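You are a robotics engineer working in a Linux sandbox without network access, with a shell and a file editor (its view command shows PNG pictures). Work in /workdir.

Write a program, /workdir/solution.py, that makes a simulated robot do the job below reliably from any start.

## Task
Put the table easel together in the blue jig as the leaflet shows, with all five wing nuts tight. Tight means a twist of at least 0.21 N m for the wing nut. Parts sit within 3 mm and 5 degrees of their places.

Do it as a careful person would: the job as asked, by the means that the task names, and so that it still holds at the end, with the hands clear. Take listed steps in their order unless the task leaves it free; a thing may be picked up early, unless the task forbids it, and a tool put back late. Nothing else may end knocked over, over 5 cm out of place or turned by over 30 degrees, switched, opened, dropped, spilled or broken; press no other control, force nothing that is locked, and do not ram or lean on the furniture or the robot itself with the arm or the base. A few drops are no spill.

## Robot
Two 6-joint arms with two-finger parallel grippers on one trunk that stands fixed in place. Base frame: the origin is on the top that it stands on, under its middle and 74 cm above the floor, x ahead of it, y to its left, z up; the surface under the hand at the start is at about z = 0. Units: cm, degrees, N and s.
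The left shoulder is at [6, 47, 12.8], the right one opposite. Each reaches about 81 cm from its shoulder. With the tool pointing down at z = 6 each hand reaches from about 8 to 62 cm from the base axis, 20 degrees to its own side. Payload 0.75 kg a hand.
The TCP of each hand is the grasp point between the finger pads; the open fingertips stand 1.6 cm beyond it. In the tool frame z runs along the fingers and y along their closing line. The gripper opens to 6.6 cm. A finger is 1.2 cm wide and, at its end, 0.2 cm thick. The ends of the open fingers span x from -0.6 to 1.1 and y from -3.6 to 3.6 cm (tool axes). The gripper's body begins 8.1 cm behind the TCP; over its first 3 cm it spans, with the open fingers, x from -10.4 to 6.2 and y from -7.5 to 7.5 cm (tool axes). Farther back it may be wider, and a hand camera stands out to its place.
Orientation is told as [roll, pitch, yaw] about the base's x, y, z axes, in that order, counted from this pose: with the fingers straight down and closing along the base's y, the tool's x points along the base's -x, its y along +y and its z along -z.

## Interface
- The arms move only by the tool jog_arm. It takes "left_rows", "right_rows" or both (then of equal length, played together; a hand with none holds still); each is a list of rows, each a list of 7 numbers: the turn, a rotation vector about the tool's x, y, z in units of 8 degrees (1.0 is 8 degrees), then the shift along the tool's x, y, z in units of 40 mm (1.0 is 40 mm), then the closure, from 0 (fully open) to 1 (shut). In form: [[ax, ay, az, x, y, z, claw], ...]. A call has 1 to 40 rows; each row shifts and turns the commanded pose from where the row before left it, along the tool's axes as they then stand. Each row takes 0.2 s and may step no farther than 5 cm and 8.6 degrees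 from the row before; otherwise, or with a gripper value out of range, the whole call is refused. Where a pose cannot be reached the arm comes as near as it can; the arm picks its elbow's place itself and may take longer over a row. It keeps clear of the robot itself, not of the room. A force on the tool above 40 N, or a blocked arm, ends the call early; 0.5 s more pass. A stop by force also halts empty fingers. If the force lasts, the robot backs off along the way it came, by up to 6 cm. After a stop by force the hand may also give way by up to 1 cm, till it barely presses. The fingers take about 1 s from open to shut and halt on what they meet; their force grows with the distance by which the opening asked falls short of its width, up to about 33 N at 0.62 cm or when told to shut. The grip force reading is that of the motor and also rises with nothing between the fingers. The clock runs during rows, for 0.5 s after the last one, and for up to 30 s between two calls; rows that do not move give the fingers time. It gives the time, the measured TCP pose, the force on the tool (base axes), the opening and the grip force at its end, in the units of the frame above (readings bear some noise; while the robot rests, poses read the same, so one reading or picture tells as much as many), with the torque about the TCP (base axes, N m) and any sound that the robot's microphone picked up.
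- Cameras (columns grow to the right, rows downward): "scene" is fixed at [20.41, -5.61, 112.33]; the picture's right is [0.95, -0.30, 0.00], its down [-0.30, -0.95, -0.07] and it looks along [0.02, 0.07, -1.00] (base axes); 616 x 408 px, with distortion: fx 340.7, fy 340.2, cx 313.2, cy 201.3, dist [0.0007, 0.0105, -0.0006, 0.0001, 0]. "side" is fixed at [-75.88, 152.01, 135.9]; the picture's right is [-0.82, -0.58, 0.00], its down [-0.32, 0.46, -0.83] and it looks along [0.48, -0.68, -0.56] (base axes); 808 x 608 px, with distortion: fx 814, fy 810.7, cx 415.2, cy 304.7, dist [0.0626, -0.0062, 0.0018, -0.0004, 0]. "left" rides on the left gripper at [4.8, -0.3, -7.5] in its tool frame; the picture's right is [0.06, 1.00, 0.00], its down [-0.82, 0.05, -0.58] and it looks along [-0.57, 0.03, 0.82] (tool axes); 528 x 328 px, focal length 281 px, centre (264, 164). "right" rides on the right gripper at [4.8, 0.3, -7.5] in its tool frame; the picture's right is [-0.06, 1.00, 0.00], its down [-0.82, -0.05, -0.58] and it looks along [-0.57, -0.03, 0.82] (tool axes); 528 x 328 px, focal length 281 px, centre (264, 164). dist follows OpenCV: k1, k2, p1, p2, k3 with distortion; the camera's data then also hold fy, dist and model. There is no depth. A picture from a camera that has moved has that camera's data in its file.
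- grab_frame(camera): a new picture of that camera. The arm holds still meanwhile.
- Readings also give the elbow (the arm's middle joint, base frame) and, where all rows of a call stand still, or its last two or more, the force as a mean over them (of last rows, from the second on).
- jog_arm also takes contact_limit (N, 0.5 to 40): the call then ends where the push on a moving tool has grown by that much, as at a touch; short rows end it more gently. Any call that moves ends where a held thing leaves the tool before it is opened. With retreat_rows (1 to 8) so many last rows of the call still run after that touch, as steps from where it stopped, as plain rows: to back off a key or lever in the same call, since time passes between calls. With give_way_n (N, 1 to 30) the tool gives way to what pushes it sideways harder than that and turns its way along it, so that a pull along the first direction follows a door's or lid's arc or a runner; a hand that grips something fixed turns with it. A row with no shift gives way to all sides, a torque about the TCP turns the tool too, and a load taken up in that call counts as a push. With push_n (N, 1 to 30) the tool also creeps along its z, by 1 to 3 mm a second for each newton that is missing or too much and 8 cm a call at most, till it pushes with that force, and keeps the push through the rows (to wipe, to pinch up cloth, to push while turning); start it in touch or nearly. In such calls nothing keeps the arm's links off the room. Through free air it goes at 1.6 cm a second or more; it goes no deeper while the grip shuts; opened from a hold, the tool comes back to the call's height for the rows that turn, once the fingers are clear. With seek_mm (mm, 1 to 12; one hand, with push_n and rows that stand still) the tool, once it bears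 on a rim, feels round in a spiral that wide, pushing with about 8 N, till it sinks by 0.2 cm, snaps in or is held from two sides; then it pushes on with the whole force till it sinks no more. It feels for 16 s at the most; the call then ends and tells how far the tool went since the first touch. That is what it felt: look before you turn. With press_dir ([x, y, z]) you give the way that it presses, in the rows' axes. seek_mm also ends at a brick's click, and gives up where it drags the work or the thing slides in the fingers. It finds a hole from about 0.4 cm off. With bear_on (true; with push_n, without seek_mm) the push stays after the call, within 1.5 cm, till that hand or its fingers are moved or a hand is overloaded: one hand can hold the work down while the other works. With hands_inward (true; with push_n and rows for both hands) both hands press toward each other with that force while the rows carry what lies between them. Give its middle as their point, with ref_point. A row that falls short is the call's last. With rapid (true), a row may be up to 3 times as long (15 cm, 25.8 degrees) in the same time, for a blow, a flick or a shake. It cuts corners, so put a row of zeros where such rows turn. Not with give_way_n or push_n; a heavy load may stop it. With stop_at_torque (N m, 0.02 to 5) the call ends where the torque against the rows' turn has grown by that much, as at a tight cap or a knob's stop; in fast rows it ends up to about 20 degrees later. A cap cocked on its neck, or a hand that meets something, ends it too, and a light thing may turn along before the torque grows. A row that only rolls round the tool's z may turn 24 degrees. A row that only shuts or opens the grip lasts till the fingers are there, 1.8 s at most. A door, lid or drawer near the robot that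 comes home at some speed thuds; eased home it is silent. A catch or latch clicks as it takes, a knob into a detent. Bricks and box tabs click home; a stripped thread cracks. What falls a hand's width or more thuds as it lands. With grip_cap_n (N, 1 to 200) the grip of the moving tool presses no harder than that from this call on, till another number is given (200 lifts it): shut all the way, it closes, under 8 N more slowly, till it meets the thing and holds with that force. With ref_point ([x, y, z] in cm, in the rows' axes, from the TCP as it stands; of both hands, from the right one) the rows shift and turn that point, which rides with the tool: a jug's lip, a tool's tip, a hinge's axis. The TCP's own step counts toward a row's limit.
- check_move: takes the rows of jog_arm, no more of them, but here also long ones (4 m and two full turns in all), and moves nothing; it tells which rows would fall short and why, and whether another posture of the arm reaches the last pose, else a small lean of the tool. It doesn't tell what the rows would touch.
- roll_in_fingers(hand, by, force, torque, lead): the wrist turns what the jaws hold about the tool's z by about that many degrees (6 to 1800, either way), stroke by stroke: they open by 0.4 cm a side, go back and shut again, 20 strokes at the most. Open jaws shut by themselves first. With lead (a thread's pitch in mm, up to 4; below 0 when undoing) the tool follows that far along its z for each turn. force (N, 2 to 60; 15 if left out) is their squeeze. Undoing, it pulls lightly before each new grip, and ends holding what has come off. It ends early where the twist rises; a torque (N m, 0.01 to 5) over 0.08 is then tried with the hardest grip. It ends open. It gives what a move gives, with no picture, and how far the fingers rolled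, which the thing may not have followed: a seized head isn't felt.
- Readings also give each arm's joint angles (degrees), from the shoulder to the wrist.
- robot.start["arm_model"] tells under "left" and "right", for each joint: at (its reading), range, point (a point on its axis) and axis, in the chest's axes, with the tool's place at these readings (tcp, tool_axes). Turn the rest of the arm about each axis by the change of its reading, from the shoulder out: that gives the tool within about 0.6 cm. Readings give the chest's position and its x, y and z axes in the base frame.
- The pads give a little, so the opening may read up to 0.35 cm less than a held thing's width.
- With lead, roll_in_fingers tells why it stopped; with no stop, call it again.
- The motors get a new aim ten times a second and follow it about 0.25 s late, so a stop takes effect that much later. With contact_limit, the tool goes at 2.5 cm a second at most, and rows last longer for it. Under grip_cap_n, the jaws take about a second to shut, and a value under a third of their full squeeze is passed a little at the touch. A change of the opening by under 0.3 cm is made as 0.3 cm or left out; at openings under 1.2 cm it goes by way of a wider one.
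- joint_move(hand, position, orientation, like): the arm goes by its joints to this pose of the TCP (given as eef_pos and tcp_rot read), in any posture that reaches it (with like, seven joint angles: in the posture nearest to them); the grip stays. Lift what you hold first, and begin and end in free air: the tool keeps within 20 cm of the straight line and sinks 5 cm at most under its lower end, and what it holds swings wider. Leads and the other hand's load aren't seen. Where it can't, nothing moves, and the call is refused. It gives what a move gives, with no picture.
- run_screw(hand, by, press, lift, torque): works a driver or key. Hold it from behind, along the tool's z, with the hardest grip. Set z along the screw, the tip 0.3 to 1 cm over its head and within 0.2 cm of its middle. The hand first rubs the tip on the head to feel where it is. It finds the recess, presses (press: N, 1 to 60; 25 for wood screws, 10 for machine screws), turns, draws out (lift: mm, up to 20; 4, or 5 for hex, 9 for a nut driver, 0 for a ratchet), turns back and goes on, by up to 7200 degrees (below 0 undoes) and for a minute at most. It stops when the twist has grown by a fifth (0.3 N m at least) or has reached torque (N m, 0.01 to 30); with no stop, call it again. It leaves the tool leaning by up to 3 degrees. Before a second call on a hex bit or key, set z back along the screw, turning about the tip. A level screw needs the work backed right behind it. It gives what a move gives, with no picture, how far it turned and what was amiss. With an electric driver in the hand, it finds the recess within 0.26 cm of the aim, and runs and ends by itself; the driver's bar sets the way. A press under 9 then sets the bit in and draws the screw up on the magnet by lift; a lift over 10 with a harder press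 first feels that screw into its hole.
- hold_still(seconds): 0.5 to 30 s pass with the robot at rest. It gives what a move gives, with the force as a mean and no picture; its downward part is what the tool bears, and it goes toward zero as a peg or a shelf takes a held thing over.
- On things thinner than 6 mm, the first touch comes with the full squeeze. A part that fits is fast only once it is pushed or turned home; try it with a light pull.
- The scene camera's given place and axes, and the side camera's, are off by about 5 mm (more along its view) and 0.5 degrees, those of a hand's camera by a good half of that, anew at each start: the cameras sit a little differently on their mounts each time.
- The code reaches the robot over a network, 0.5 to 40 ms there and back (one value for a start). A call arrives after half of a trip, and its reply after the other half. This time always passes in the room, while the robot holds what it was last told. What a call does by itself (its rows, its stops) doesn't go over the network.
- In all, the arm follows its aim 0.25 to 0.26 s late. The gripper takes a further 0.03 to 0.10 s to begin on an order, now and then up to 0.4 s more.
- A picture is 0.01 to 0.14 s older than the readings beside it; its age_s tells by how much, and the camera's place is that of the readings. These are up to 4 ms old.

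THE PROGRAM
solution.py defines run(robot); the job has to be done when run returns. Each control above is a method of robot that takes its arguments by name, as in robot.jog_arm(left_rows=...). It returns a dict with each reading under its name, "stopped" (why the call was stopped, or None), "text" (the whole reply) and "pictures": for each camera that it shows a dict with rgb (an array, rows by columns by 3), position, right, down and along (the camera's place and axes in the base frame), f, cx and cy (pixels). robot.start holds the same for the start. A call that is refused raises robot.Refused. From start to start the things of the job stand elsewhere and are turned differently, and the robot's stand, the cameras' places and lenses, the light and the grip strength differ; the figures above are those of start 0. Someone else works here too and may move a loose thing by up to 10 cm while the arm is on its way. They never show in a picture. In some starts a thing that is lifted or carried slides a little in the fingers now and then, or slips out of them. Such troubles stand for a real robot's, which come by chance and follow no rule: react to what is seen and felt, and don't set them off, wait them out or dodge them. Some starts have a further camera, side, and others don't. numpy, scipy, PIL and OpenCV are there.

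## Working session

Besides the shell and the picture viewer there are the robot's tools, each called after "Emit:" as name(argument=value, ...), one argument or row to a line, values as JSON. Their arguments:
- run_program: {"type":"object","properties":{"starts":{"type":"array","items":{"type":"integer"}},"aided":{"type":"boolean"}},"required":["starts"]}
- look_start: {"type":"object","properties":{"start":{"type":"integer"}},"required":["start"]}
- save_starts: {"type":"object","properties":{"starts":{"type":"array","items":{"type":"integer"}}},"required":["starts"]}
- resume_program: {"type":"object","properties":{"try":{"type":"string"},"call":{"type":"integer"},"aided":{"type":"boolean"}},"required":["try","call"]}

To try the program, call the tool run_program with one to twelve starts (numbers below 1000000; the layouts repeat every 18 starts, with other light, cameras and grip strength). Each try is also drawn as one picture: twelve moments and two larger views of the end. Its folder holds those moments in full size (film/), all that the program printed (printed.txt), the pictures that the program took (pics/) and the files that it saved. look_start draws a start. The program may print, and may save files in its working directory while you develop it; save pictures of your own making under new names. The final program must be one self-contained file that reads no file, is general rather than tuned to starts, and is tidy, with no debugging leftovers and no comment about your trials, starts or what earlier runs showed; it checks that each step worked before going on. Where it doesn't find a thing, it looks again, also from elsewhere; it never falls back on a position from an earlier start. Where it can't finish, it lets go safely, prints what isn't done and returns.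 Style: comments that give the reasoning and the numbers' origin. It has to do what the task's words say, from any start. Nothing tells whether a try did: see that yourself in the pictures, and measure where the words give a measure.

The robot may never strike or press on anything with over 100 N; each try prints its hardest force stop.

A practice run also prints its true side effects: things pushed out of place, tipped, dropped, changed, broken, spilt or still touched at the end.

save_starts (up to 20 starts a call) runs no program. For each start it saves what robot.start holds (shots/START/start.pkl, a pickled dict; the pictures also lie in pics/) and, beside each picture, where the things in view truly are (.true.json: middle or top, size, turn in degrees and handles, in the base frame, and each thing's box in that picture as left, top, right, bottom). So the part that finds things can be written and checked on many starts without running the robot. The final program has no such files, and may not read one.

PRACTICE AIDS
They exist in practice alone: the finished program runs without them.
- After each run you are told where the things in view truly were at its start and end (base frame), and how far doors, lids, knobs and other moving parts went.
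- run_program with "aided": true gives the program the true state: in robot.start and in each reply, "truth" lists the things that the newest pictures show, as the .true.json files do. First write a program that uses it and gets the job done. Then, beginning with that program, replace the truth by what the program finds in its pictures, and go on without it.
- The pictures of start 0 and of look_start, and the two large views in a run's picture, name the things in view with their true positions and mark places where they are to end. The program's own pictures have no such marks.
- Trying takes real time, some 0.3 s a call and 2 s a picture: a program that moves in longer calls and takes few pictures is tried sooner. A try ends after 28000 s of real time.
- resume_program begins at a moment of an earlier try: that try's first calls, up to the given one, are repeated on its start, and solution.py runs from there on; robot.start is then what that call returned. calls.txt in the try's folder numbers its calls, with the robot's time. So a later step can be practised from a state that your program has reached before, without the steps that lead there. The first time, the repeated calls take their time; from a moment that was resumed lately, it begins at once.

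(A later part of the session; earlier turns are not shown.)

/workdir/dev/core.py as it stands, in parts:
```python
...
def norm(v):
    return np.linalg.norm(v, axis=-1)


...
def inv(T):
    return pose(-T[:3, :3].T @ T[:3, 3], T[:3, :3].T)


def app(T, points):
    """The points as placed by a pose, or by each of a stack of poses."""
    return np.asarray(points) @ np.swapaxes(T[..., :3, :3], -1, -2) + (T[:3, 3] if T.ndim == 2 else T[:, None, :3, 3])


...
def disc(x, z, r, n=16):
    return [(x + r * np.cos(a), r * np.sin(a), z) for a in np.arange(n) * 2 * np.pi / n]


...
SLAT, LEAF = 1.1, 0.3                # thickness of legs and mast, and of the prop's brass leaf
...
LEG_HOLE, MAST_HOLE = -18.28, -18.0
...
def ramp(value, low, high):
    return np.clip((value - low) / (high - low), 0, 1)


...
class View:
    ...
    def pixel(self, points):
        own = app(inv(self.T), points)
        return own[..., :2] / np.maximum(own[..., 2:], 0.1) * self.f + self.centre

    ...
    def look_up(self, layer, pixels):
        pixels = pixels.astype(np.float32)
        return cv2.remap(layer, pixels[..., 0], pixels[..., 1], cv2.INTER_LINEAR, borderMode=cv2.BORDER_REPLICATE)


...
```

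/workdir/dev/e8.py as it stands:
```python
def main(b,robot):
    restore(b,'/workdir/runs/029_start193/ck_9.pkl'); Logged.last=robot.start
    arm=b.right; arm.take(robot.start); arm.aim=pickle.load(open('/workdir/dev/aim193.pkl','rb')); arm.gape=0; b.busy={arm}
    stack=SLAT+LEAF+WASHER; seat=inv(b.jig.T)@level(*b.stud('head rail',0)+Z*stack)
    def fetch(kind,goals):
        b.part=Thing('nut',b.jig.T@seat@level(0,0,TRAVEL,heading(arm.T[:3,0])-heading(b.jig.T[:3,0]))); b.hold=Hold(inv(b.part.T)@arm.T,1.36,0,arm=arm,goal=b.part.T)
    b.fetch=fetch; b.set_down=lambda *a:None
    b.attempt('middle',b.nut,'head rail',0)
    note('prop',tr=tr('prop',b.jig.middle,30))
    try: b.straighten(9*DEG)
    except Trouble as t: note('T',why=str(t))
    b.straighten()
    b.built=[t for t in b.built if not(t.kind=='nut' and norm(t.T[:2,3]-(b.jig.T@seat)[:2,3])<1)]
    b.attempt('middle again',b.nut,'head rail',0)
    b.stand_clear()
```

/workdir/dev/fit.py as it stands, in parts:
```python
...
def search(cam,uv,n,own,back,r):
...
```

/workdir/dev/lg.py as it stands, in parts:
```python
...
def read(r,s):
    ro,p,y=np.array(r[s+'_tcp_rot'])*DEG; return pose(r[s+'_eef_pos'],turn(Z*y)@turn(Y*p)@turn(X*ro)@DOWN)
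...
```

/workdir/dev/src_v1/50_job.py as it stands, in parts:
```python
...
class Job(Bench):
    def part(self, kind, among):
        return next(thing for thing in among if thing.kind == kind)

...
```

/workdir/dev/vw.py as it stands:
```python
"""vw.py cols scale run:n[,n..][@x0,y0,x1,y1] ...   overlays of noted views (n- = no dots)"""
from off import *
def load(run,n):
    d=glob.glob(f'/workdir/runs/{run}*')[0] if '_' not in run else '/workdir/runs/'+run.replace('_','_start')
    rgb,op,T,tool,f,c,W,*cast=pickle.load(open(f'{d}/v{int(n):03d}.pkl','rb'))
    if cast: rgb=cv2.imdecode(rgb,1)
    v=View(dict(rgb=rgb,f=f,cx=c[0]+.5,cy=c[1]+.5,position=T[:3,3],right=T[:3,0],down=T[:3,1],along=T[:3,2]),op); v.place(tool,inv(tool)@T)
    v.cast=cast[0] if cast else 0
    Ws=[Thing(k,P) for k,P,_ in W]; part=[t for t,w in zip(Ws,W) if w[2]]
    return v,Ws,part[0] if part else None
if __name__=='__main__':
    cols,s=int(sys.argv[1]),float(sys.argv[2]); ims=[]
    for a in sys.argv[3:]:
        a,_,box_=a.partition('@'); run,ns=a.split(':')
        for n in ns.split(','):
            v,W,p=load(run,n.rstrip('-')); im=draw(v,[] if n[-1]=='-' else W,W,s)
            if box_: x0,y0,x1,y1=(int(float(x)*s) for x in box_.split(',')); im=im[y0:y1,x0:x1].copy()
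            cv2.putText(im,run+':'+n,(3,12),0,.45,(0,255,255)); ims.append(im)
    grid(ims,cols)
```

```bash
cd /workdir && for k in leg mast prop washer; do echo $k; grep -h "lowered $k" runs/02[4-9]_start*/notes.txt | sed 's/.*short=\([-0-9.]*\).*/\1/' | sort -n | tr '\n' ' '; echo; done; python dev/vw.py 2 1.2 029_181:47,48,49,50 ; cat src/35_find.py
```

```text
leg
-0.05 -0.03 -0.03 -0.03 -0.02 -0.02 -0.02 -0.02 -0.00 0.00 0.01 0.01 0.01 0.01 0.01 0.02 0.02 0.03 0.04 0.04 0.04 0.05 0.05 0.06 0.06 0.06 0.08 0.10 0.10 0.10 0.10 0.12 0.14 0.14 0.15 0.16 0.40 1.61 1.75 1.88 1.88 1.89 1.90 1.92 1.92 1.93 2.01 
mast
-0.04 -0.01 0.01 0.01 0.03 0.04 0.04 0.05 0.05 0.06 0.07 0.08 0.09 0.10 1.21 
prop
0.01 0.04 0.06 0.07 0.07 0.08 0.08 0.10 0.10 0.10 0.12 0.14 0.14 0.21 0.62 0.71 
washer
-0.13 -0.10 -0.07 -0.06 0.02 0.04 0.05 0.06 0.08 0.09 0.10 0.24 

# ------------------------------------------------------------------ finding things

class Plan:
    """A top view of part of the table: a grid whose rows go along x and whose columns go along y."""

    def __init__(self, low, high, cell, room=None):
        self.low, self.high, self.cell = low, high, cell
        self.grid = np.stack(np.meshgrid(*(np.arange(a, b, cell, float) for a, b in zip(low, high)), indexing="ij"), -1)
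        self.table = room.on_table(self.at(0)) if room else True

    def covers(self, point):
        return bool((point[:2] > self.low).all() and (point[:2] < self.high).all())

    def at(self, z):
        return np.dstack([self.grid, np.broadcast_to(z, self.grid.shape[:2])])

    def gather(self, view, layer, z):
        """A picture's layer laid out at height z (a number or a map); NaN where the picture does not show it."""
        pixels = view.pixel(self.at(z))
        values = view.look_up(layer, pixels)
        values[~(view.shows(pixels) & self.table)] = np.nan
        return values

    def blend(self, views, layers, z):
        """The mean of the views' layers at height z; NaN where none shows it."""
        maps = np.array([self.gather(view, layer, z) for view, layer in zip(views, layers)])
        count = np.isfinite(maps).sum(0)
        return np.where(count > 0, np.nansum(maps, 0) / np.maximum(count, 1), np.nan)

    def oblongs(self, evidence, length, width, rim, yaws, count):
        """The best places (score, x, y, yaw) for an oblong that has evidence (0 to 1) inside and none in its rim."""
        signed = np.nan_to_num(2 * evidence - 1).astype(np.float32)
        reach = int((np.hypot(length, width) / 2 + 1.5 * rim) / self.cell)
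        dx, dy = np.mgrid[-reach:reach + 1, -reach:reach + 1] * self.cell
        scores = []
        for yaw in yaws:
            along, across = abs(dx * np.cos(yaw) + dy * np.sin(yaw)), abs(dy * np.cos(yaw) - dx * np.sin(yaw))
            out = np.maximum(along - length / 2, across - width / 2)
            inner, outer = (out < 0) & (out > -rim), (out > 0) & (out < rim)
            kernel = (inner / inner.sum() - outer / outer.sum()) / 2
            scores.append(cv2.filter2D(signed, -1, kernel.astype(np.float32), borderType=cv2.BORDER_CONSTANT))
        best, which = np.max(scores, 0), np.argmax(scores, 0)
        places = []
        for _ in range(count):
            cell = np.unravel_index(best.argmax(), best.shape)
            yaw = yaws[which[cell]]
            places.append((best[cell], *self.grid[cell], yaw))
            along, across = np.moveaxis(abs((self.grid - self.grid[cell]) @ turn(Z * yaw)[:2, :2]), -1, 0)
            best[(along < length / 2) & (across < width * 0.75)] = -1
        return places


def find_jig(view):
    """The jig, as the blue plate with the wooden riser, in a view that may still be some degrees off."""
    plan = Plan((0, -35), (62, 28), 0.4)
    blue = plan.gather(view, ramp(-view.tones[..., 1], -0.03, 0.08), PLATE)
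    (_, x, y, yaw), = plan.oblongs(blue, 30, 27, 2.5, np.arange(-44, 45, 2) * DEG, 1)
    return Thing("jig", level(x, y, 0, yaw))


def unexplained(view, world):
    """The view's warmth, blanked (NaN) where known wood or brass accounts for it."""
    known = np.max([view.cover(thing, (WOOD, BRASS)) for thing in world], 0)
    return np.where(cv2.dilate(known, np.ones((5, 5))) > 0, np.nan, view.warmth()).astype(np.float32)


def find_board(kind, plan, views, world):
    """A grey board, as an oblong that is less green than the table; None if there is none."""
    greys = [ramp(np.percentile(view.tones[view.open, 2], 85) - view.tones[..., 2], 0.05, 0.1) for view in views]
    size = np.ptp(SHAPES[kind].corners, axis=0)
    evidence = np.where(Relief(world).under(plan.grid) > 0, np.nan, plan.blend(views, greys, BOARD))
    (share, x, y, yaw), = plan.oblongs(evidence, *size[:2], 2, np.arange(-44, 45, 2) * DEG, 1)
    board = Thing(kind, level(x, y, 0, yaw))
    fit = Fit([(view, board) for view in views], world, (1, 1, 0.05, 0.1, 0.1, 3), (12, 8, 6, 4, 3, 2))
    note("board", board, None, fit, share=share, p=board.middle, yaw=heading(board.T[:3, 0]) / DEG)
    return board if fit.score > 0.2 else None


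# The stretch along x over which a long part shows wood or brass.
WARM_SPAN = {"ledge": (-11, 11), "head rail": (-8, 8), "leg": (-23, 2.1), "mast": (-19.4, 6.4), "prop": (-22.2, 1)}


def ground_along(place, length, relief):
    """Points along an oblong's axis, counted from its middle, and the heights of what lies under them."""
    along = np.linspace(-1, 1, 21) * length / 2
    return along, relief.under(app(place, np.outer(along, X)), 0.6)


def find_oblongs(kinds, plan, views, world):
    """Warm oblongs as long as parts of these kinds, best first: (share of the evidence, level pose of the middle)."""
    layers, relief = [unexplained(view, world) for view in views], Relief(world)
    places = []
    # Parts lie on the table or a board; one that has been dropped may lie across the jig.
    for z in (2, 4.5, 7):
        evidence = plan.blend(views, layers, z)
        for length, tall in {(round(np.ptp(WARM_SPAN[kind])), kind == "ledge") for kind in kinds}:
            for share, x, y, yaw in plan.oblongs(evidence, length, 2.3, 1, np.arange(0, 180, 2) * DEG, 3):
                place = level(x, y, z, yaw)
                if z < ground_along(place, length, relief)[1].max() + 2.6 + tall:
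                    places.append((share, place))
    return sorted(places, key=lambda place: -place[0])


def long_guesses(kind, place, relief):
    """The ways in which a long part may lie on an oblong: either way round, or a rail on its side; level or aslant."""
    low, high = WARM_SPAN[kind]
    along, ground = ground_along(place, high - low, relief)
    # It comes to rest at the slope that lets its middle sink lowest; two slopes are tried where they differ little.
    slopes = np.arange(-20, 21) * DEG
    middles = (ground - np.outer(slopes, along)).max(1)
    resting = slopes[middles < middles.min() + 0.1]
    for slope in {resting[abs(resting).argmin()], resting[abs(resting).argmax()]}:
        base = raised(place, (ground - slope * along).max() - place[2, 3]) @ pose(R=turn(Y * -slope))
        for swing, roll in ((0, 0), (0, 90), (180, 90)) if low == -high else ((0, 0), (180, 0)):
            R = turn(Z * swing * DEG) @ turn(X * roll * DEG)
            body = SHAPES[kind].solids[0]
            middle = R @ ((low + high) / 2, 0, body.middle[2])
            yield Thing(kind, base @ pose((-middle[0], -middle[1], -(body.corners @ R.T)[:, 2].min()), R))


def rate_long(part, views, world, slack=1):
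    """Fit a rail or slat, and rate from 0 to 1 how well both its sides and its telling marks were found.

    What it rests on fixes its height and tilt better than pictures do; slack widens the doubt about these."""
    fit = Fit([(view, part) for view in views], world, (1, 0.7, 0.06 * slack, 0.5 * slack, 0.25 * slack, 3),
              (16, 12, 8, 6, 4, 3, 2, 2), turn(Z * heading(part.T[:3, 0])))
    return (fit.score + min(fit.marks, 1.5 * fit.score)) / 2


def find_lumps(plan, views, world):
    """Small warm patches that no known thing explains, plainest first: wing nuts, for all one can tell from afar."""
    floor = Relief(world).under(plan.grid)
    evidence = plan.blend(views, [unexplained(view, world) for view in views], floor + 0.5)
    smooth = cv2.GaussianBlur(np.nan_to_num(evidence).astype(np.float32), (0, 0), 0.7 / plan.cell)
    surround = cv2.GaussianBlur(smooth, (0, 0), 2 / plan.cell)
    # A nut by itself stands out by 0.45 to 0.6, and warms its surroundings by less than 0.27.
    peak = np.where(surround < 0.27, smooth - surround, 0)
    lumps = []
    while peak.max() > 0.22:
        cell = np.unravel_index(peak.argmax(), peak.shape)
        lumps.append(Thing("lump", level(*plan.grid[cell], floor[cell])))
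        peak[norm(plan.grid - plan.grid[cell]) < 2.3] = 0
    return lumps


def nut_turns(tilts, spins, step):
    """Turns of a wing nut: its axis at these tilts, toward every step round; and these spins about that axis."""
    return np.array([turn(Z * yaw) @ turn(X * tilt * DEG) @ turn(Z * spin * DEG) for tilt in tilts for spin in spins
                     for yaw in np.linspace(0, 2 * np.pi, 1 + round(360 / step * np.sin(tilt * DEG)), endpoint=False)])


# On level ground a nut stands upright, or lies on its wings and rim with its axis at 115 degrees.
RESTING_TURNS = np.vstack([nut_turns([0], range(0, 180, 10), 10), nut_turns([115], [0], 10)])
ALL_TURNS = nut_turns(range(15, 181, 15), range(0, 180, 15), 15)


class Window:
    """A view's warmth round a point, resampled square to the line of sight: +1 for warm, -1 for not, 0 for unknown."""
    CELL, HALF, PLAY = 0.08, 24, 18

    def __init__(self, view, point, world):
        ray = unit(point - view.T[:3, 3])
        across = unit(np.cross(view.T[:3, 1], ray))
        self.axes = np.array([across, np.cross(ray, across)])
        span = np.arange(-self.HALF - self.PLAY, self.HALF + self.PLAY + 1) * self.CELL
        pixels = view.pixel(point + np.dstack(np.meshgrid(span, span)) @ self.axes)
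        self.signed = np.nan_to_num(2 * view.look_up(unexplained(view, world), pixels) - 1) * view.shows(pixels)

    def match(self, shape, R):
        """The area (cm2) by which the shape's silhouette is more warm than not at its best shift, and that shift."""
        mask = np.zeros((2 * self.HALF + 1,) * 2, np.float32)
        for solid in shape.solids:
            outline = ((solid.corners - shape.middle) @ (self.axes @ R).T / self.CELL + self.HALF) * 8
            cv2.fillConvexPoly(mask, cv2.convexHull(outline.astype(np.int32)), 1, shift=3)
        _, best, _, at = cv2.minMaxLoc(cv2.matchTemplate(self.signed, mask, cv2.TM_CCORR))
        return best * self.CELL ** 2, (np.array(at) - self.PLAY) * self.CELL


def same_turn(A, B):
    """Whether two turns of a nut differ by under 25 degrees, its two wings being alike."""
    M = A.T @ B
    return abs(M[0, 0] + M[1, 1]) + M[2, 2] > 1 + 2 * np.cos(25 * DEG)


def find_nut(point, views, world):
    """The wing nut near a point, or None: the turns whose silhouettes match best in close views, refined on the edges."""
    shape = SHAPES["nut"]
    windows = [Window(view, point, world) for view in views]
    axes = np.vstack([window.axes for window in windows])
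    rated = []
    for turns, slack in ((RESTING_TURNS, 0.5), (ALL_TURNS, 10)):
        tried = []
        for R in sorted(turns, key=lambda R: -sum(window.match(shape, R)[0] for window in windows))[:50]:
            if len(tried) == 3 or any(same_turn(R, other) for other in tried):
                continue
            tried.append(R)
            shifts = np.concatenate([window.match(shape, R)[1] for window in windows])
            shift = np.linalg.solve(axes.T @ axes + 0.003 * np.eye(3), axes.T @ shifts)
            nut = Thing("nut", pose(point + shift - R @ shape.middle, R))
            # The views disagree by a millimetre or two; each is moved to agree with the rest.
            agreeing = [copy(view) for view in views]
            for view, window, rest in zip(agreeing, windows, (axes @ shift - shifts).reshape(-1, 2)):
                view.T = moved(view.T, rest @ window.axes)
            fit = Fit([(view, nut) for view in agreeing], world, (0.2, 0.2, 0.2, slack, slack, 10), (6, 4, 3, 3, 2, 2))
            area = np.mean([window.match(shape, nut.T[:3, :3])[0] for window in windows])
            # It must rest on something that does not merely overhang it; edges beneath it are known to about 4 mm.
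            relief = Relief([thing for thing in world if thing.corners[:, 2].min() < nut.middle[2]])
            lift = np.clip(0, -relief.headroom(nut.corners, -0.4), -relief.headroom(nut.corners, 0.4))
            nut.T = raised(nut.T, lift)
            # A silhouette covers 2 to 4 cm2. Of two poses that fit alike, the resting one is the likelier.
            rated.append((fit.score + area / 2 + 0.08 * (slack < 1), fit.score, norm(axes @ shift - shifts), nut))
    rating, score, disagreement, nut = max(rated, key=lambda entry: entry[0])
    note("nut?", nut, views[0], rating=rating, score=score, rest=disagreement, p=nut.middle, tilt=tilt(nut.T), roll=np.arcsin(nut.T[2, 0]) / DEG, tr=tr("wing nut", nut.middle))
    return nut if rating > 1 and score > 0.3 and disagreement < 0.6 else None


def find_rings(view, point, reach, count):
    """The pixels where the view best shows a washer's two rims, within reach of a point at the same height."""
    plan = Plan(point[:2] - reach - 1, point[:2] + reach + 1, 0.08)
    slope_x, slope_y = np.nan_to_num(np.gradient(plan.gather(view, view.tones, point[2]), axis=(0, 1)))
    # An edge's direction as a complex number of twice its angle, so that either side may be the brighter.
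    # Its size is near 1 for any step well above the grain.
    slope = slope_x + 1j * slope_y
    edges = (slope ** 2).sum(2) / ((abs(slope) ** 2).sum(2) + 0.008 ** 2)
    dx, dy = np.mgrid[-14:15, -14:15] * plan.cell
    rims = []
    for radius in (WASHER_RADIUS, 0.3):
        ring = np.exp(-((np.hypot(dx, dy) - radius) / 0.1) ** 2)
        ring = ring * np.exp(2j * np.arctan2(dy, dx)) / ring.sum()
        rims.append(sum(cv2.filter2D(part(edges), -1, part(ring)) for part in (np.real, np.imag)))
    score, pixels = rims[0] + np.minimum(*rims), []
    for _ in range(count):
        cell = np.unravel_index(score.argmax(), score.shape)
        pixels.append(view.pixel(np.r_[plan.grid[cell], point[2]]))
        score[norm(plan.grid - plan.grid[cell]) < 1.5] = -1
    return pixels


def find_washer(view, point, reach, world):
    """The washer within reach of a point, lying on whatever is under it: (how well it fits, the thing)."""
    relief, rated = Relief(world), []
    for pixel in find_rings(view, point + Z * WASHER, reach, 4):
        place = point
        for _ in range(3):
            place = view.point(pixel, relief.under(place, 0.6) + WASHER) - Z * WASHER
        washer = Thing("washer", pose(place))
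        fit = Fit([(view, washer)], world, (0.15, 0.15, 0.05, 1, 1, 0.1), (5, 4, 3, 2, 2))
        rated.append((fit.score * (fit.count > 20), washer))
    return max(rated, key=lambda entry: entry[0])
```

View /workdir/v/a.png

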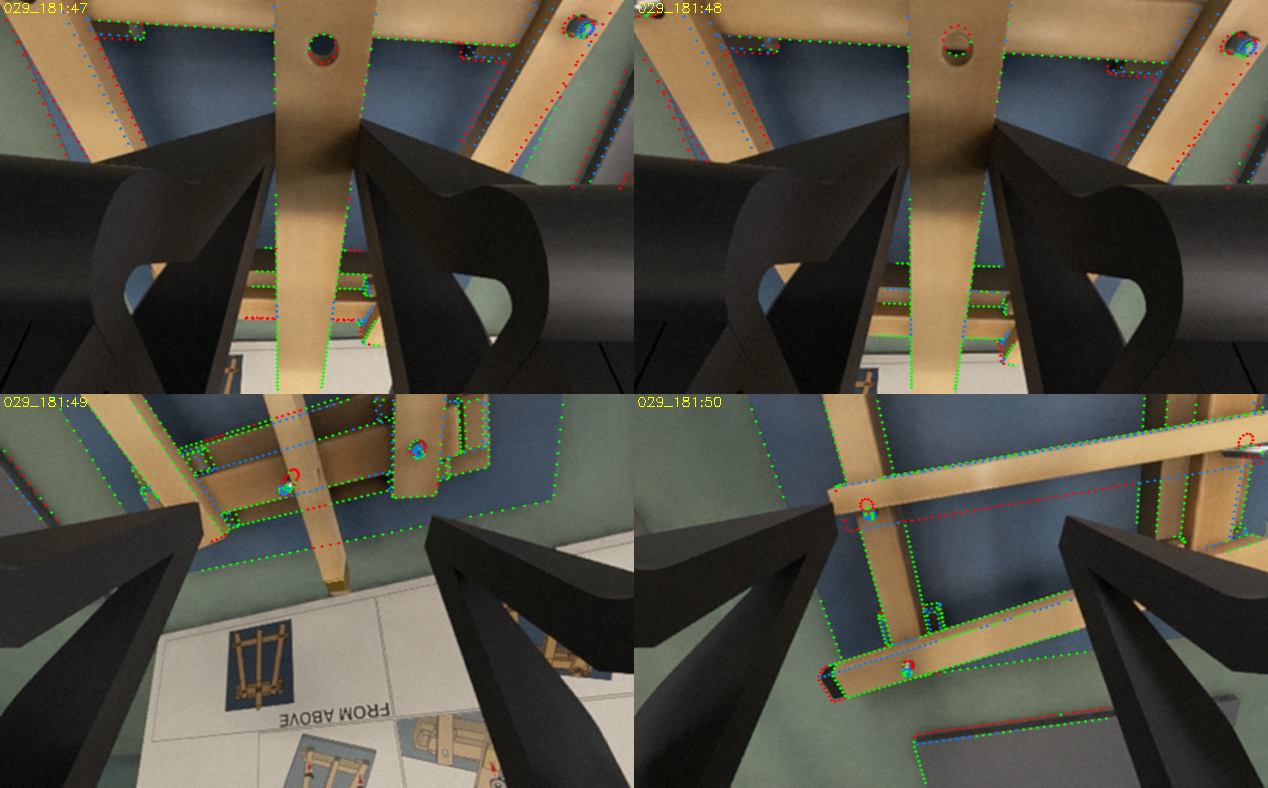

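```bash
cd /workdir && cat src/30_sight.py; grep -h "lowered leg" runs/02[4-9]_start*/notes.txt -B2 | grep -A2 -B2 "short=[12]\." | cut -c1-150 | head -50
```

```text
# ------------------------------------------------------------------ measuring in pictures

def tones(rgb):
    """Log brightness and two log colour ratios: their steps at an edge change little with light or colour cast."""
    r, g, b = np.moveaxis(np.log(np.asarray(rgb, np.float32) + 12), -1, 0)
    return np.stack([(r + g + b) * 0.117, (r - b) * 0.7, (g - (r + b) / 2) * 1.4], -1)


def ramp(value, low, high):
    return np.clip((value - low) / (high - low), 0, 1)


TONES = tones(COLOURS)


class View:
    """A hand-camera picture, with the camera's pose T and the mask of what the fingers leave open."""

    def __init__(self, picture, opening):
        self.rgb, self.opening = picture["rgb"], opening
        self.f, self.centre = picture["f"], np.array([picture["cx"], picture["cy"]]) - 0.5
        self.size = np.array(self.rgb.shape[1::-1])
        self.smooth = cv2.GaussianBlur(self.rgb.astype(np.float32), (0, 0), 0.7)
        self.tones = tones(self.smooth)
        u, _, v = np.linalg.svd(np.stack([picture["right"], picture["down"], picture["along"]], 1))
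        self.T = self.read = pose(picture["position"], u @ v)
        self.open = np.ones(self.rgb.shape[:2], bool)
        self.cast = 0.0

    def place(self, tool, mount, margin=4):
        self.tool, self.T = tool, tool @ mount
        fingers = self.cover(Thing("fingers", tool, finger_shape(self.opening)))
        self.open = cv2.dilate(fingers, np.ones((2 * margin + 1,) * 2)) == 0

    def warmth(self):
        """How surely each pixel shows wood or brass: redder than the camera's grey (cast), or a glint."""
        return np.maximum(ramp(self.tones[..., 1] - self.cast, 0.05, 0.11), ramp(self.tones[..., 0], 1.86, 1.92))

    def pixel(self, points):
        own = app(inv(self.T), points)
        return own[..., :2] / np.maximum(own[..., 2:], 0.1) * self.f + self.centre

    def point(self, pixel, z):
        """Where a pixel's ray meets height z."""
        ray = self.T[:3, :3] @ np.r_[(pixel - self.centre) / self.f, 1]
        return self.T[:3, 3] + ray * (z - self.T[2, 3]) / ray[2]

    def shows(self, pixels):
        u, v = np.moveaxis(np.clip(pixels, 0, self.size - 1).astype(int), -1, 0)
        return ((pixels > 3) & (pixels < self.size - 4)).all(-1) & self.open[v, u]

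    def cover(self, thing, materials=None):
        """The thing's silhouette as a mask."""
        mask = np.zeros(self.open.shape, np.uint8)
        for solid in thing.shape.solids:
            if materials is None or solid.material in materials:
                outline = np.clip(self.pixel(app(thing.T, solid.corners)), -3000, 3000) * 8
                cv2.fillConvexPoly(mask, cv2.convexHull(outline.astype(np.int32)), 1, shift=3)
        return mask

    def look_up(self, layer, pixels):
        pixels = pixels.astype(np.float32)
        return cv2.remap(layer, pixels[..., 0], pixels[..., 1], cv2.INTER_LINEAR, borderMode=cv2.BORDER_REPLICATE)


class Outline:
    """The edge points of a thing that a view should show, and the step of tone expected across each."""

    def __init__(self, view, thing, world, every=1):
        self.view, self.thing = view, thing
        shape, eye = thing.shape, view.T[:3, 3]
        edges = shape.edges
        toward = app(inv(thing.T), eye) - edges[:, :3]
        first, second = (toward * edges[:, 6:9]).sum(1) > 0, (toward * edges[:, 9:12]).sum(1) > 0
        rim = first != second
        chosen = np.flatnonzero(np.where(edges[:, 12] > 0, rim, first | second))[::every]
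        chosen = chosen[view.shows(view.pixel(app(thing.T, edges[chosen, :3])))]

        # Cast a ray through each point: it tells what hides the point, or else what lies behind it.
        points = app(thing.T, edges[chosen, :3])
        rays = unit(points - eye)
        nearest, behind = np.full(len(chosen), np.inf), np.full(len(chosen), TABLE)
        for other in [thing] + [t for t in world if t is not thing]:
            own_eye, own_rays = app(inv(other.T), eye), rays @ other.T[:3, :3]
            to = other.shape.middle - own_eye
            if not (to @ to - (own_rays @ to) ** 2 < other.shape.radius ** 2).any():
                continue
            for k, solid in enumerate(other.shape.solids):
                to = solid.middle - own_eye
                near = to @ to - (own_rays @ to) ** 2 < solid.radius ** 2
                near = np.flatnonzero(near & (shape.owner[chosen] != k) if other is thing else near)
                if len(near):
                    depth = solid.depth_along(own_eye, own_rays[near])
                    behind[near[depth < nearest[near]]] = solid.material
                    nearest[near] = np.minimum(depth, nearest[near])

        edges, own, hole = edges[chosen], shape.material[chosen], shape.material[chosen] == HOLE
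        outward = np.where(hole[:, None], np.cross(edges[:, 3:6], Z), edges[:, 6:9] + edges[:, 9:12])
        at = view.pixel(points)
        along = view.pixel(app(thing.T, edges[:, :3] + 0.01 * edges[:, 3:6])) - at
        across = unit(along[:, ::-1] * (1, -1))
        out = view.pixel(app(thing.T, edges[:, :3] + 0.01 * outward)) - at
        across *= np.where((out * across).sum(1) < 0, -1, 1)[:, None]
        keep = (nearest > norm(points - eye) - 0.12) & (norm(along) > 0.02)
        step = np.where((rim[chosen] | hole)[:, None], TONES[behind] - TONES[own], 0)
        self.index, self.points, self.across = chosen[keep], edges[keep, :3], across[keep]
        self.step, self.plain = unit(step[keep]), norm(step[keep]) < 1e-3
        # Metal may glint or look dull, so it may be brighter or darker than its ground.
        self.mirror = ((own == STEEL) & (behind != WOOD))[keep]
        self.mark = abs(edges[keep, 3]) < 0.95      # ends, holes and studs tell long parts apart

    def measure(self, radius):
        """Search across each edge. Gives the misses in pixels, their weights, and their change per cm of shift."""
        view, across = self.view, self.across
        points = app(self.thing.T, self.points)
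        offsets = np.arange(-radius - 1.5, radius + 1.51, 0.5)
        line = view.pixel(points)[:, None] + across[:, None] * offsets[:, None]
        profile = sum(view.look_up(view.smooth, line + k * across[:, None, ::-1] * (1, -1)) for k in (-1, 0, 1)) / 3
        rise, slope = (values[:, 2:] - values[:, :-2] for values in (profile, tones(profile)))
        # Between two faces of one material either may be the brighter.
        strength = np.where(self.plain[:, None], abs(slope[..., 0]), (slope * self.step[:, None]).sum(2))
        strength[self.mirror] = norm(slope[self.mirror])
        before, middle, after, offsets = strength[:, :-2], strength[:, 1:-1], strength[:, 2:], offsets[2:-2]
        peaks = np.where((middle > before) & (middle >= after), middle * np.exp(-(offsets / radius) ** 2), 0)
        each, best = np.arange(len(points)), peaks.argmax(1)
        # Grain alone gives steps of about 0.008; clear edges give 0.04 and more.
        weight = ramp(middle[each, best], 0.008, 0.038) * (peaks[each, best] > 0) * np.where(self.plain, 0.5 * (radius <= 4), 1)
        # Logarithms draw a blurred edge toward its dark side, so its place is taken from the plain values.
        steep = (rise * rise[each, best + 1][:, None]).sum(2)
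        best = np.where(abs(offsets - offsets[best, None]) < 1.1, steep[:, 1:-1], -np.inf).argmax(1)
        a, b, c = (steep[each, best + k] for k in range(3))
        miss = offsets[best] + np.clip((c - a) / np.maximum(2 * b - a - c, 1e-9), -1, 1) / 4
        own = app(inv(view.T), points)
        gradient = np.c_[across, -(across * own[:, :2]).sum(1) / own[:, 2]] / own[:, 2:] * view.f
        return miss, weight, gradient @ view.T[:3, :3].T, points


class Fit:
    """Moves things as one rigid group until their edges lie on those in the pictures.

    pairs lists (view, thing); doubt gives the prior's deviations, three in cm
    and three in degrees, about the first thing's middle and along the given
    axes; radii are the search widths in pixels, round by round. Afterwards
    score is the share of the outline that was found in place, marks the same for
    its telling parts, count the number of its points, and information the
    inverse covariance of the group's pose."""

    def __init__(self, pairs, world, doubt, radii=(6, 4, 3, 2, 2), axes=np.eye(3), every=1):
        things = list({id(thing): thing for _, thing in pairs}.values())
        frame = np.kron(np.eye(2), axes)
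        prior = frame @ np.diag(1 / (np.array(doubt) * [1, 1, 1, DEG, DEG, DEG]) ** 2) @ frame.T
        gone, first = np.zeros(6), 0
        self.score, self.marks, self.count, self.information = 0.0, 0.0, 0, prior
        for k, radius in enumerate(radii):
            if k % 2 == 0:
                self.outlines = [Outline(view, thing, world, every) for view, thing in pairs]
                self.outlines = [outline for outline in self.outlines if len(outline.points)]
            if not self.outlines:
                return
            miss, weight, gradient, points = map(np.concatenate, zip(*(o.measure(radius) for o in self.outlines)))
            clear = ~np.concatenate([o.plain for o in self.outlines])
            first = first or clear.sum()
            pivot = things[0].middle
            J = np.hstack([gradient, np.cross(points - pivot, gradient)])
            step = np.zeros(6)
            for _ in range(5):
                # Neighbouring points share their errors, so each counts for a third.
                robust = weight / (1 + ((miss - J @ step) * 4 / radius) ** 2) / 3
                self.information = prior + (J.T * robust) @ J
                step = np.linalg.solve(self.information, (J.T * robust) @ miss - prior @ gone)
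            gone += step
            for thing in things:
                thing.T = moved(thing.T, step, pivot)
        marks = clear & np.concatenate([o.mark for o in self.outlines])
        found = (weight > 0.25) & (abs(miss - J @ step) < 1)
        # A thing must not gain by sinking into another and hiding what does not fit.
        self.count = max(1, clear.sum(), 0.75 * first)
        self.score, self.marks = found[clear].sum() / self.count, found[marks].sum() / max(1, marks.sum())

[427|548s] held leg 0.88/60 #70 marks=0.40 G=0.04,-0.06,-0.12,-0.04,-0.46,0.20
[438|558s] held leg 0.87/54 #71 marks=0.50 G=-0.00,0.00,-0.11,-0.00,-0.38,-0.02
[450|568s] lowered leg short=2.01 miss=-0.11,-0.16,-2.01,-0.28,0.30,-0.30 force=0.90,1.60,9.50 pressed=0.39
[452|570s] held leg 0.88/56 #72 marks=0.50 G=0.07,0.04,-0.07,0.02,-0.26,-0.17
[464|580s] held leg 0.85/54 #73 marks=0.40 G=-0.07,-0.00,-0.05,0.00,-0.17,0.01
--
[605|767s] held leg 0.80/85 #98 marks=0.88 G=0.04,0.00,0.01,-0.01,-0.04,-0.03
[605|767s] JIG SLID 0.68/53 #99 by=0.27,-0.49,0.00,0.00,0.00,0.41
[620|780s] lowered leg short=1.93 miss=-0.01,-0.05,-1.93,-0.71,0.48,0.11 force=4.40,16.90,9.50 pressed=1.46
--
[622|782s] jig 0.50/58 #101 moved=0.04,0.08,-0.02,-0.00,0.01,-0.26
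[634|792s] held leg 0.82/87 #102 marks=0.88 G=-0.01,-0.02,0.00,0.01,-0.02,0.07
[640|798s] lowered leg short=1.88 miss=-0.04,-0.06,-1.88,0.00,0.14,-0.01 force=2.80,17.60,9.40 pressed=0.32
--
[642|799s] jig 0.49/59 #104 moved=0.06,0.07,-0.03,-0.00,0.01,-0.21
[653|808s] held leg 0.84/87 #105 marks=0.94 G=0.00,-0.01,-0.01,0.01,-0.00,0.03
[663|818s] lowered leg short=1.89 miss=0.04,-0.06,-1.89,-0.39,0.22,-0.20 force=2.50,18.50,8.50 pressed=0.75
--
[665|819s] jig 0.45/56 #107 moved=0.07,0.07,-0.03,-0.00,0.01,-0.20
[676|828s] held leg 0.83/86 #108 marks=0.88 G=0.01,-0.01,-0.03,0.01,-0.06,0.04
[684|836s] lowered leg short=1.88 miss=-0.05,-0.05,-1.88,0.04,-0.02,-0.00 force=4.00,16.40,9.60 pressed=0.44
--
[686|838s] jig 0.56/57 #110 moved=0.06,0.07,-0.01,0.00,0.01,-0.06
[694|844s] held leg 0.84/85 #111 marks=0.88 G=-0.01,0.00,0.01,-0.00,0.05,-0.01
[703|852s] lowered leg short=1.90 miss=-0.05,-0.04,-1.90,-0.57,0.29,-0.07 force=4.50,18.60,8.50 pressed=1.11
--
[705|854s] jig 0.54/61 #113 moved=0.07,0.09,-0.03,-0.00,0.01,-0.24
[713|860s] held leg 0.81/86 #114 marks=0.94 G=0.00,-0.01,-0.01,-0.00,-0.01,0.03
[724|870s] lowered leg short=1.92 miss=-0.04,-0.00,-1.92,-0.51,0.23,-0.23 force=5.30,20.80,8.40 pressed=0.79
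--
[280|381s] held leg 0.88/59 #39 marks=0.50 G=-0.05,0.05,0.04,0.03,0.43,-0.16
--
[284|365s] held leg 0.91/57 #35 marks=0.60 G=0.02,0.02,-0.09,0.01,-0.24,-0.09
[297|376s] held leg 0.85/55 #36 marks=0.40 G=0.09,0.00,-0.08,0.00,-0.30,-0.02
[305|384s] lowered leg short=1.92 miss=-0.04,-0.08,-1.92,-0.27,0.41,-0.03 force=2.90,6.20,10.40 pressed=0.30
[307|386s] held leg 0.89/57 #37 marks=0.60 G=0.02,0.00,0.05,0.00,0.21,-0.01
[318|395s] held leg 0.87/54 #38 marks=0.50 G=-0.01,-0.00,-0.01,-0.00,-0.04,0.02
--
[331|414s] held leg 0.48/65 #39 marks=0.50 G=0.07,-0.11,-0.28,-0.03,-1.67,0.37
[343|424s] held leg 0.49/55 #40 marks=0.50 G=-0.04,-0.02,-0.14,-0.01,-0.94,0.05
[356|436s] lowered leg short=1.61 miss=-0.07,-0.05,-1.61,0.41,0.41,-0.33 force=1.30,-0.80,10.80 pressed=0.22
[358|438s] held leg 0.83/54 #41 marks=0.40 G=-0.16,0.13,-0.07,0.08,0.49,-0.41
[369|447s] held leg 0.85/53 #42 marks=0.40 G=0.02,0.01,-0.05,-0.00,0.07,-0.05
--
[349|443s] held leg 0.51/65 #47 marks=0.50 G=0.14,-0.04,-0.24,-0.02,-1.44,0.16
[358|450s] held leg 0.56/57 #48 marks=0.60 G=-0.02,-0.00,-0.11,-0.01,-0.59,-0.02
[369|461s] lowered leg short=1.75 miss=-0.09,0.03,-1.75,0.72,0.42,-0.02 force=1.90,-6.00,8.20 pressed=0.48
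[371|462s] held leg 0.88/57 #49 marks=0.50 G=-0.17,0.03,-0.15,0.02,-0.08,-0.05
[385|475s] held leg 0.93/54 #50 marks=0.70 G=0.01,0.00,-0.11,-0.00,-0.31,-0.02
```

```bash
cd /workdir && cat dev/vw.py && cat > dev/t44.py <<'EOF'
import sys,re,glob; sys.path.insert(0,'/workdir/dev')
sys.argv=sys.argv[:1]
src=open('/workdir/dev/vw.py').read(); exec(src[:src.index('if __name__')] if 'if __name__' in src else src)
from PIL import Image
def ring(view,part,x,z,r=0.31):
    a=np.arange(32)*2*np.pi/32; rim=np.c_[np.cos(a),np.sin(a),0*a]
    dx=np.arange(-0.5,0.51,0.025); out=[]
    P=lambda rad: view.pixel(app(part.T,((x,0,z)+rim*rad+dx[:,None,None]*X).reshape(-1,3))).reshape(len(dx),-1,2)
    s=view.look_up(view.tones,P(r+0.04))-view.look_up(view.tones,P(r-0.04))
    sc=ramp(norm(s),0.005,0.04).mean(1)
    return dx[sc.argmax()],sc.max()
tiles=[]
for f in sorted(glob.glob('/workdir/runs/029_start*/notes.txt')):
    run='029_'+f.split('start')[1].split('/')[0]; row=[]
    for l in open(f):
        m=re.search(r'held (leg|mast) (\S+) #(\d+)',l)
        if m:
            v,w,p=load(run,int(m[3])); x=LEG_HOLE if p.kind=='leg' else MAST_HOLE
            d,s=ring(v,p,x,SLAT); G=inv(p.T)@v.tool
            row.append('%s %.2f/%.2f(%.2f)'%(m[1][0],G[0,3]-x,G[0,3]-x-d,s))
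            c=v.pixel(app(p.T,(x,0,SLAT))); x0,y0=(c-22).astype(int).clip(0); im=cv2.resize(v.rgb[y0:y0+44,x0:x0+44],(132,132),interpolation=cv2.INTER_CUBIC).copy()
            for dd,col in((0,(255,0,0)),(d,(0,255,0))):
                for q in v.pixel(app(p.T,np.array(disc(x+dd,SLAT,.31,12)))): cv2.circle(im,tuple(((q-(x0,y0)+.5)*3).astype(int)),1,col,-1)
            tiles.append(im)
        elif re.search('lowered (leg|mast)',l): row.append('['+re.search(r'short=(\S+) miss=([^,]+)',l).expand(r'\1 \2')+']\n   ')
    print(run,' '.join(row))
tiles=tiles[:70]; tiles+=[tiles[0]*0]*(-len(tiles)%10)
Image.fromarray(np.vstack([np.hstack(tiles[k:k+10]) for k in range(0,len(tiles),10)])).save('/workdir/v/a.png')
EOF
python dev/t44.py
```

```text
"""vw.py cols scale run:n[,n..][@x0,y0,x1,y1] ...   overlays of noted views (n- = no dots)"""
from off import *
def load(run,n):
    d=glob.glob(f'/workdir/runs/{run}*')[0] if '_' not in run else '/workdir/runs/'+run.replace('_','_start')
    rgb,op,T,tool,f,c,W,*cast=pickle.load(open(f'{d}/v{int(n):03d}.pkl','rb'))
    if cast: rgb=cv2.imdecode(rgb,1)
    v=View(dict(rgb=rgb,f=f,cx=c[0]+.5,cy=c[1]+.5,position=T[:3,3],right=T[:3,0],down=T[:3,1],along=T[:3,2]),op); v.place(tool,inv(tool)@T)
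    v.cast=cast[0] if cast else 0
    Ws=[Thing(k,P) for k,P,_ in W]; part=[t for t,w in zip(Ws,W) if w[2]]
    return v,Ws,part[0] if part else None
if __name__=='__main__':
    cols,s=int(sys.argv[1]),float(sys.argv[2]); ims=[]
    for a in sys.argv[3:]:
        a,_,box_=a.partition('@'); run,ns=a.split(':')
        for n in ns.split(','):
            v,W,p=load(run,n.rstrip('-')); im=draw(v,[] if n[-1]=='-' else W,W,s)
            if box_: x0,y0,x1,y1=(int(float(x)*s) for x in box_.split(',')); im=im[y0:y1,x0:x1].copy()
            cv2.putText(im,run+':'+n,(3,12),0,.45,(0,255,255)); ims.append(im)
    grid(ims,cols)
029_180 l 2.77/2.89(1.00) l 2.79/2.92(1.00) [0.04 -0.09]
    l 2.99/2.94(1.00) l 3.00/3.05(1.00) [-0.03 0.01]
    m 2.93/2.98(1.00) m 2.83/2.86(1.00) [-0.01 -0.02]
   
029_181 l 2.78/2.81(1.00) l 2.88/2.85(0.99) [1.92 -0.04]
    l 2.89/2.84(0.97) l 2.88/2.85(1.00) [0.01 -0.03]
    l 2.75/2.72(1.00) l 2.72/2.74(1.00) [0.06 0.06]
    m 2.76/2.76(1.00) m 2.93/2.83(0.98) [1.21 -0.03]
   
029_182 l 2.83/2.86(1.00) l 2.85/2.93(1.00) [0.00 -0.18]
    l 2.69/2.76(1.00) l 2.68/2.78(1.00) [0.02 -0.07]
    m 2.36/2.43(1.00) m 2.36/2.48(1.00) [0.06 -0.04]
   
029_183 l 2.85/2.82(0.98) l 2.96/2.96(1.00) [-0.03 -0.01]
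    l 2.68/2.65(1.00) l 2.57/2.67(0.97) [0.01 -0.01]
    m 2.11/2.26(1.00) m 2.11/2.26(1.00) [-0.04 -0.04]
   
029_184 l 2.88/2.88(1.00) l 2.88/2.85(0.99) [0.04 -0.07]
    l 3.11/3.06(0.96) l 3.00/3.07(1.00) [0.01 -0.04]
    m 2.70/2.68(1.00) m 2.60/2.55(0.96) [0.09 -0.05]
   
029_185 l 2.82/2.87(1.00) l 2.75/2.80(1.00) [0.01 -0.05]
    l 2.92/2.97(1.00) l 2.90/2.95(1.00) [1.61 -0.07]
    l 2.72/2.80(0.97) l 2.74/2.81(1.00) [-0.02 0.01]
    m 2.80/2.88(1.00) m 2.79/2.74(0.95) [0.04 0.02]
   
029_187 l 2.75/2.77(0.99) l 2.85/2.87(1.00) [0.05 0.00]
    l 2.76/2.86(1.00) l 2.84/2.84(1.00) [-0.03 -0.02]
    m 2.40/2.55(1.00) m 2.41/2.54(1.00) [0.03 -0.06]
   
029_189 l 2.89/2.89(1.00) l 2.89/2.84(1.00) [0.10 -0.01]
    l 2.78/2.81(1.00) l 2.76/2.78(1.00) [0.02 -0.05]
    m 2.74/2.74(1.00) m 2.65/2.60(0.98) [0.05 -0.01]
   
029_190 l 2.89/2.97(1.00) l 2.98/2.98(1.00) [-0.02 -0.04]
    l 2.94/2.99(1.00) l 2.84/2.99(1.00) [0.05 -0.05]
    m 2.96/2.98(1.00) m 2.89/2.99(0.94) [0.08 -0.04]
   
029_193 l 2.94/3.01(0.97) l 2.95/3.05(1.00) [0.01 -0.11]
    l 2.85/2.85(1.00) l 2.82/2.85(1.00) [-0.00 -0.05]
    m 2.73/2.86(1.00) m 2.71/2.81(1.00) [0.07 -0.06]
   
029_194 l 2.97/3.00(1.00) l 2.97/2.99(0.98) [0.06 -0.08]
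    l 2.93/2.98(1.00) l 2.93/2.98(1.00) [1.75 -0.09]
    l 2.76/2.83(1.00) l 2.78/2.88(1.00) [-0.02 -0.06]
    m 2.79/2.84(1.00) m 2.78/2.73(1.00) [0.05 -0.12]
   
029_195 l 2.92/2.89(1.00) l 2.81/2.91(0.99) [0.03 -0.04]
    l 2.89/2.84(1.00) l 2.77/2.90(1.00) [-0.02 -0.01]
    m 2.83/2.95(1.00) m 2.81/2.76(1.00) [0.01 -0.05]
   
```

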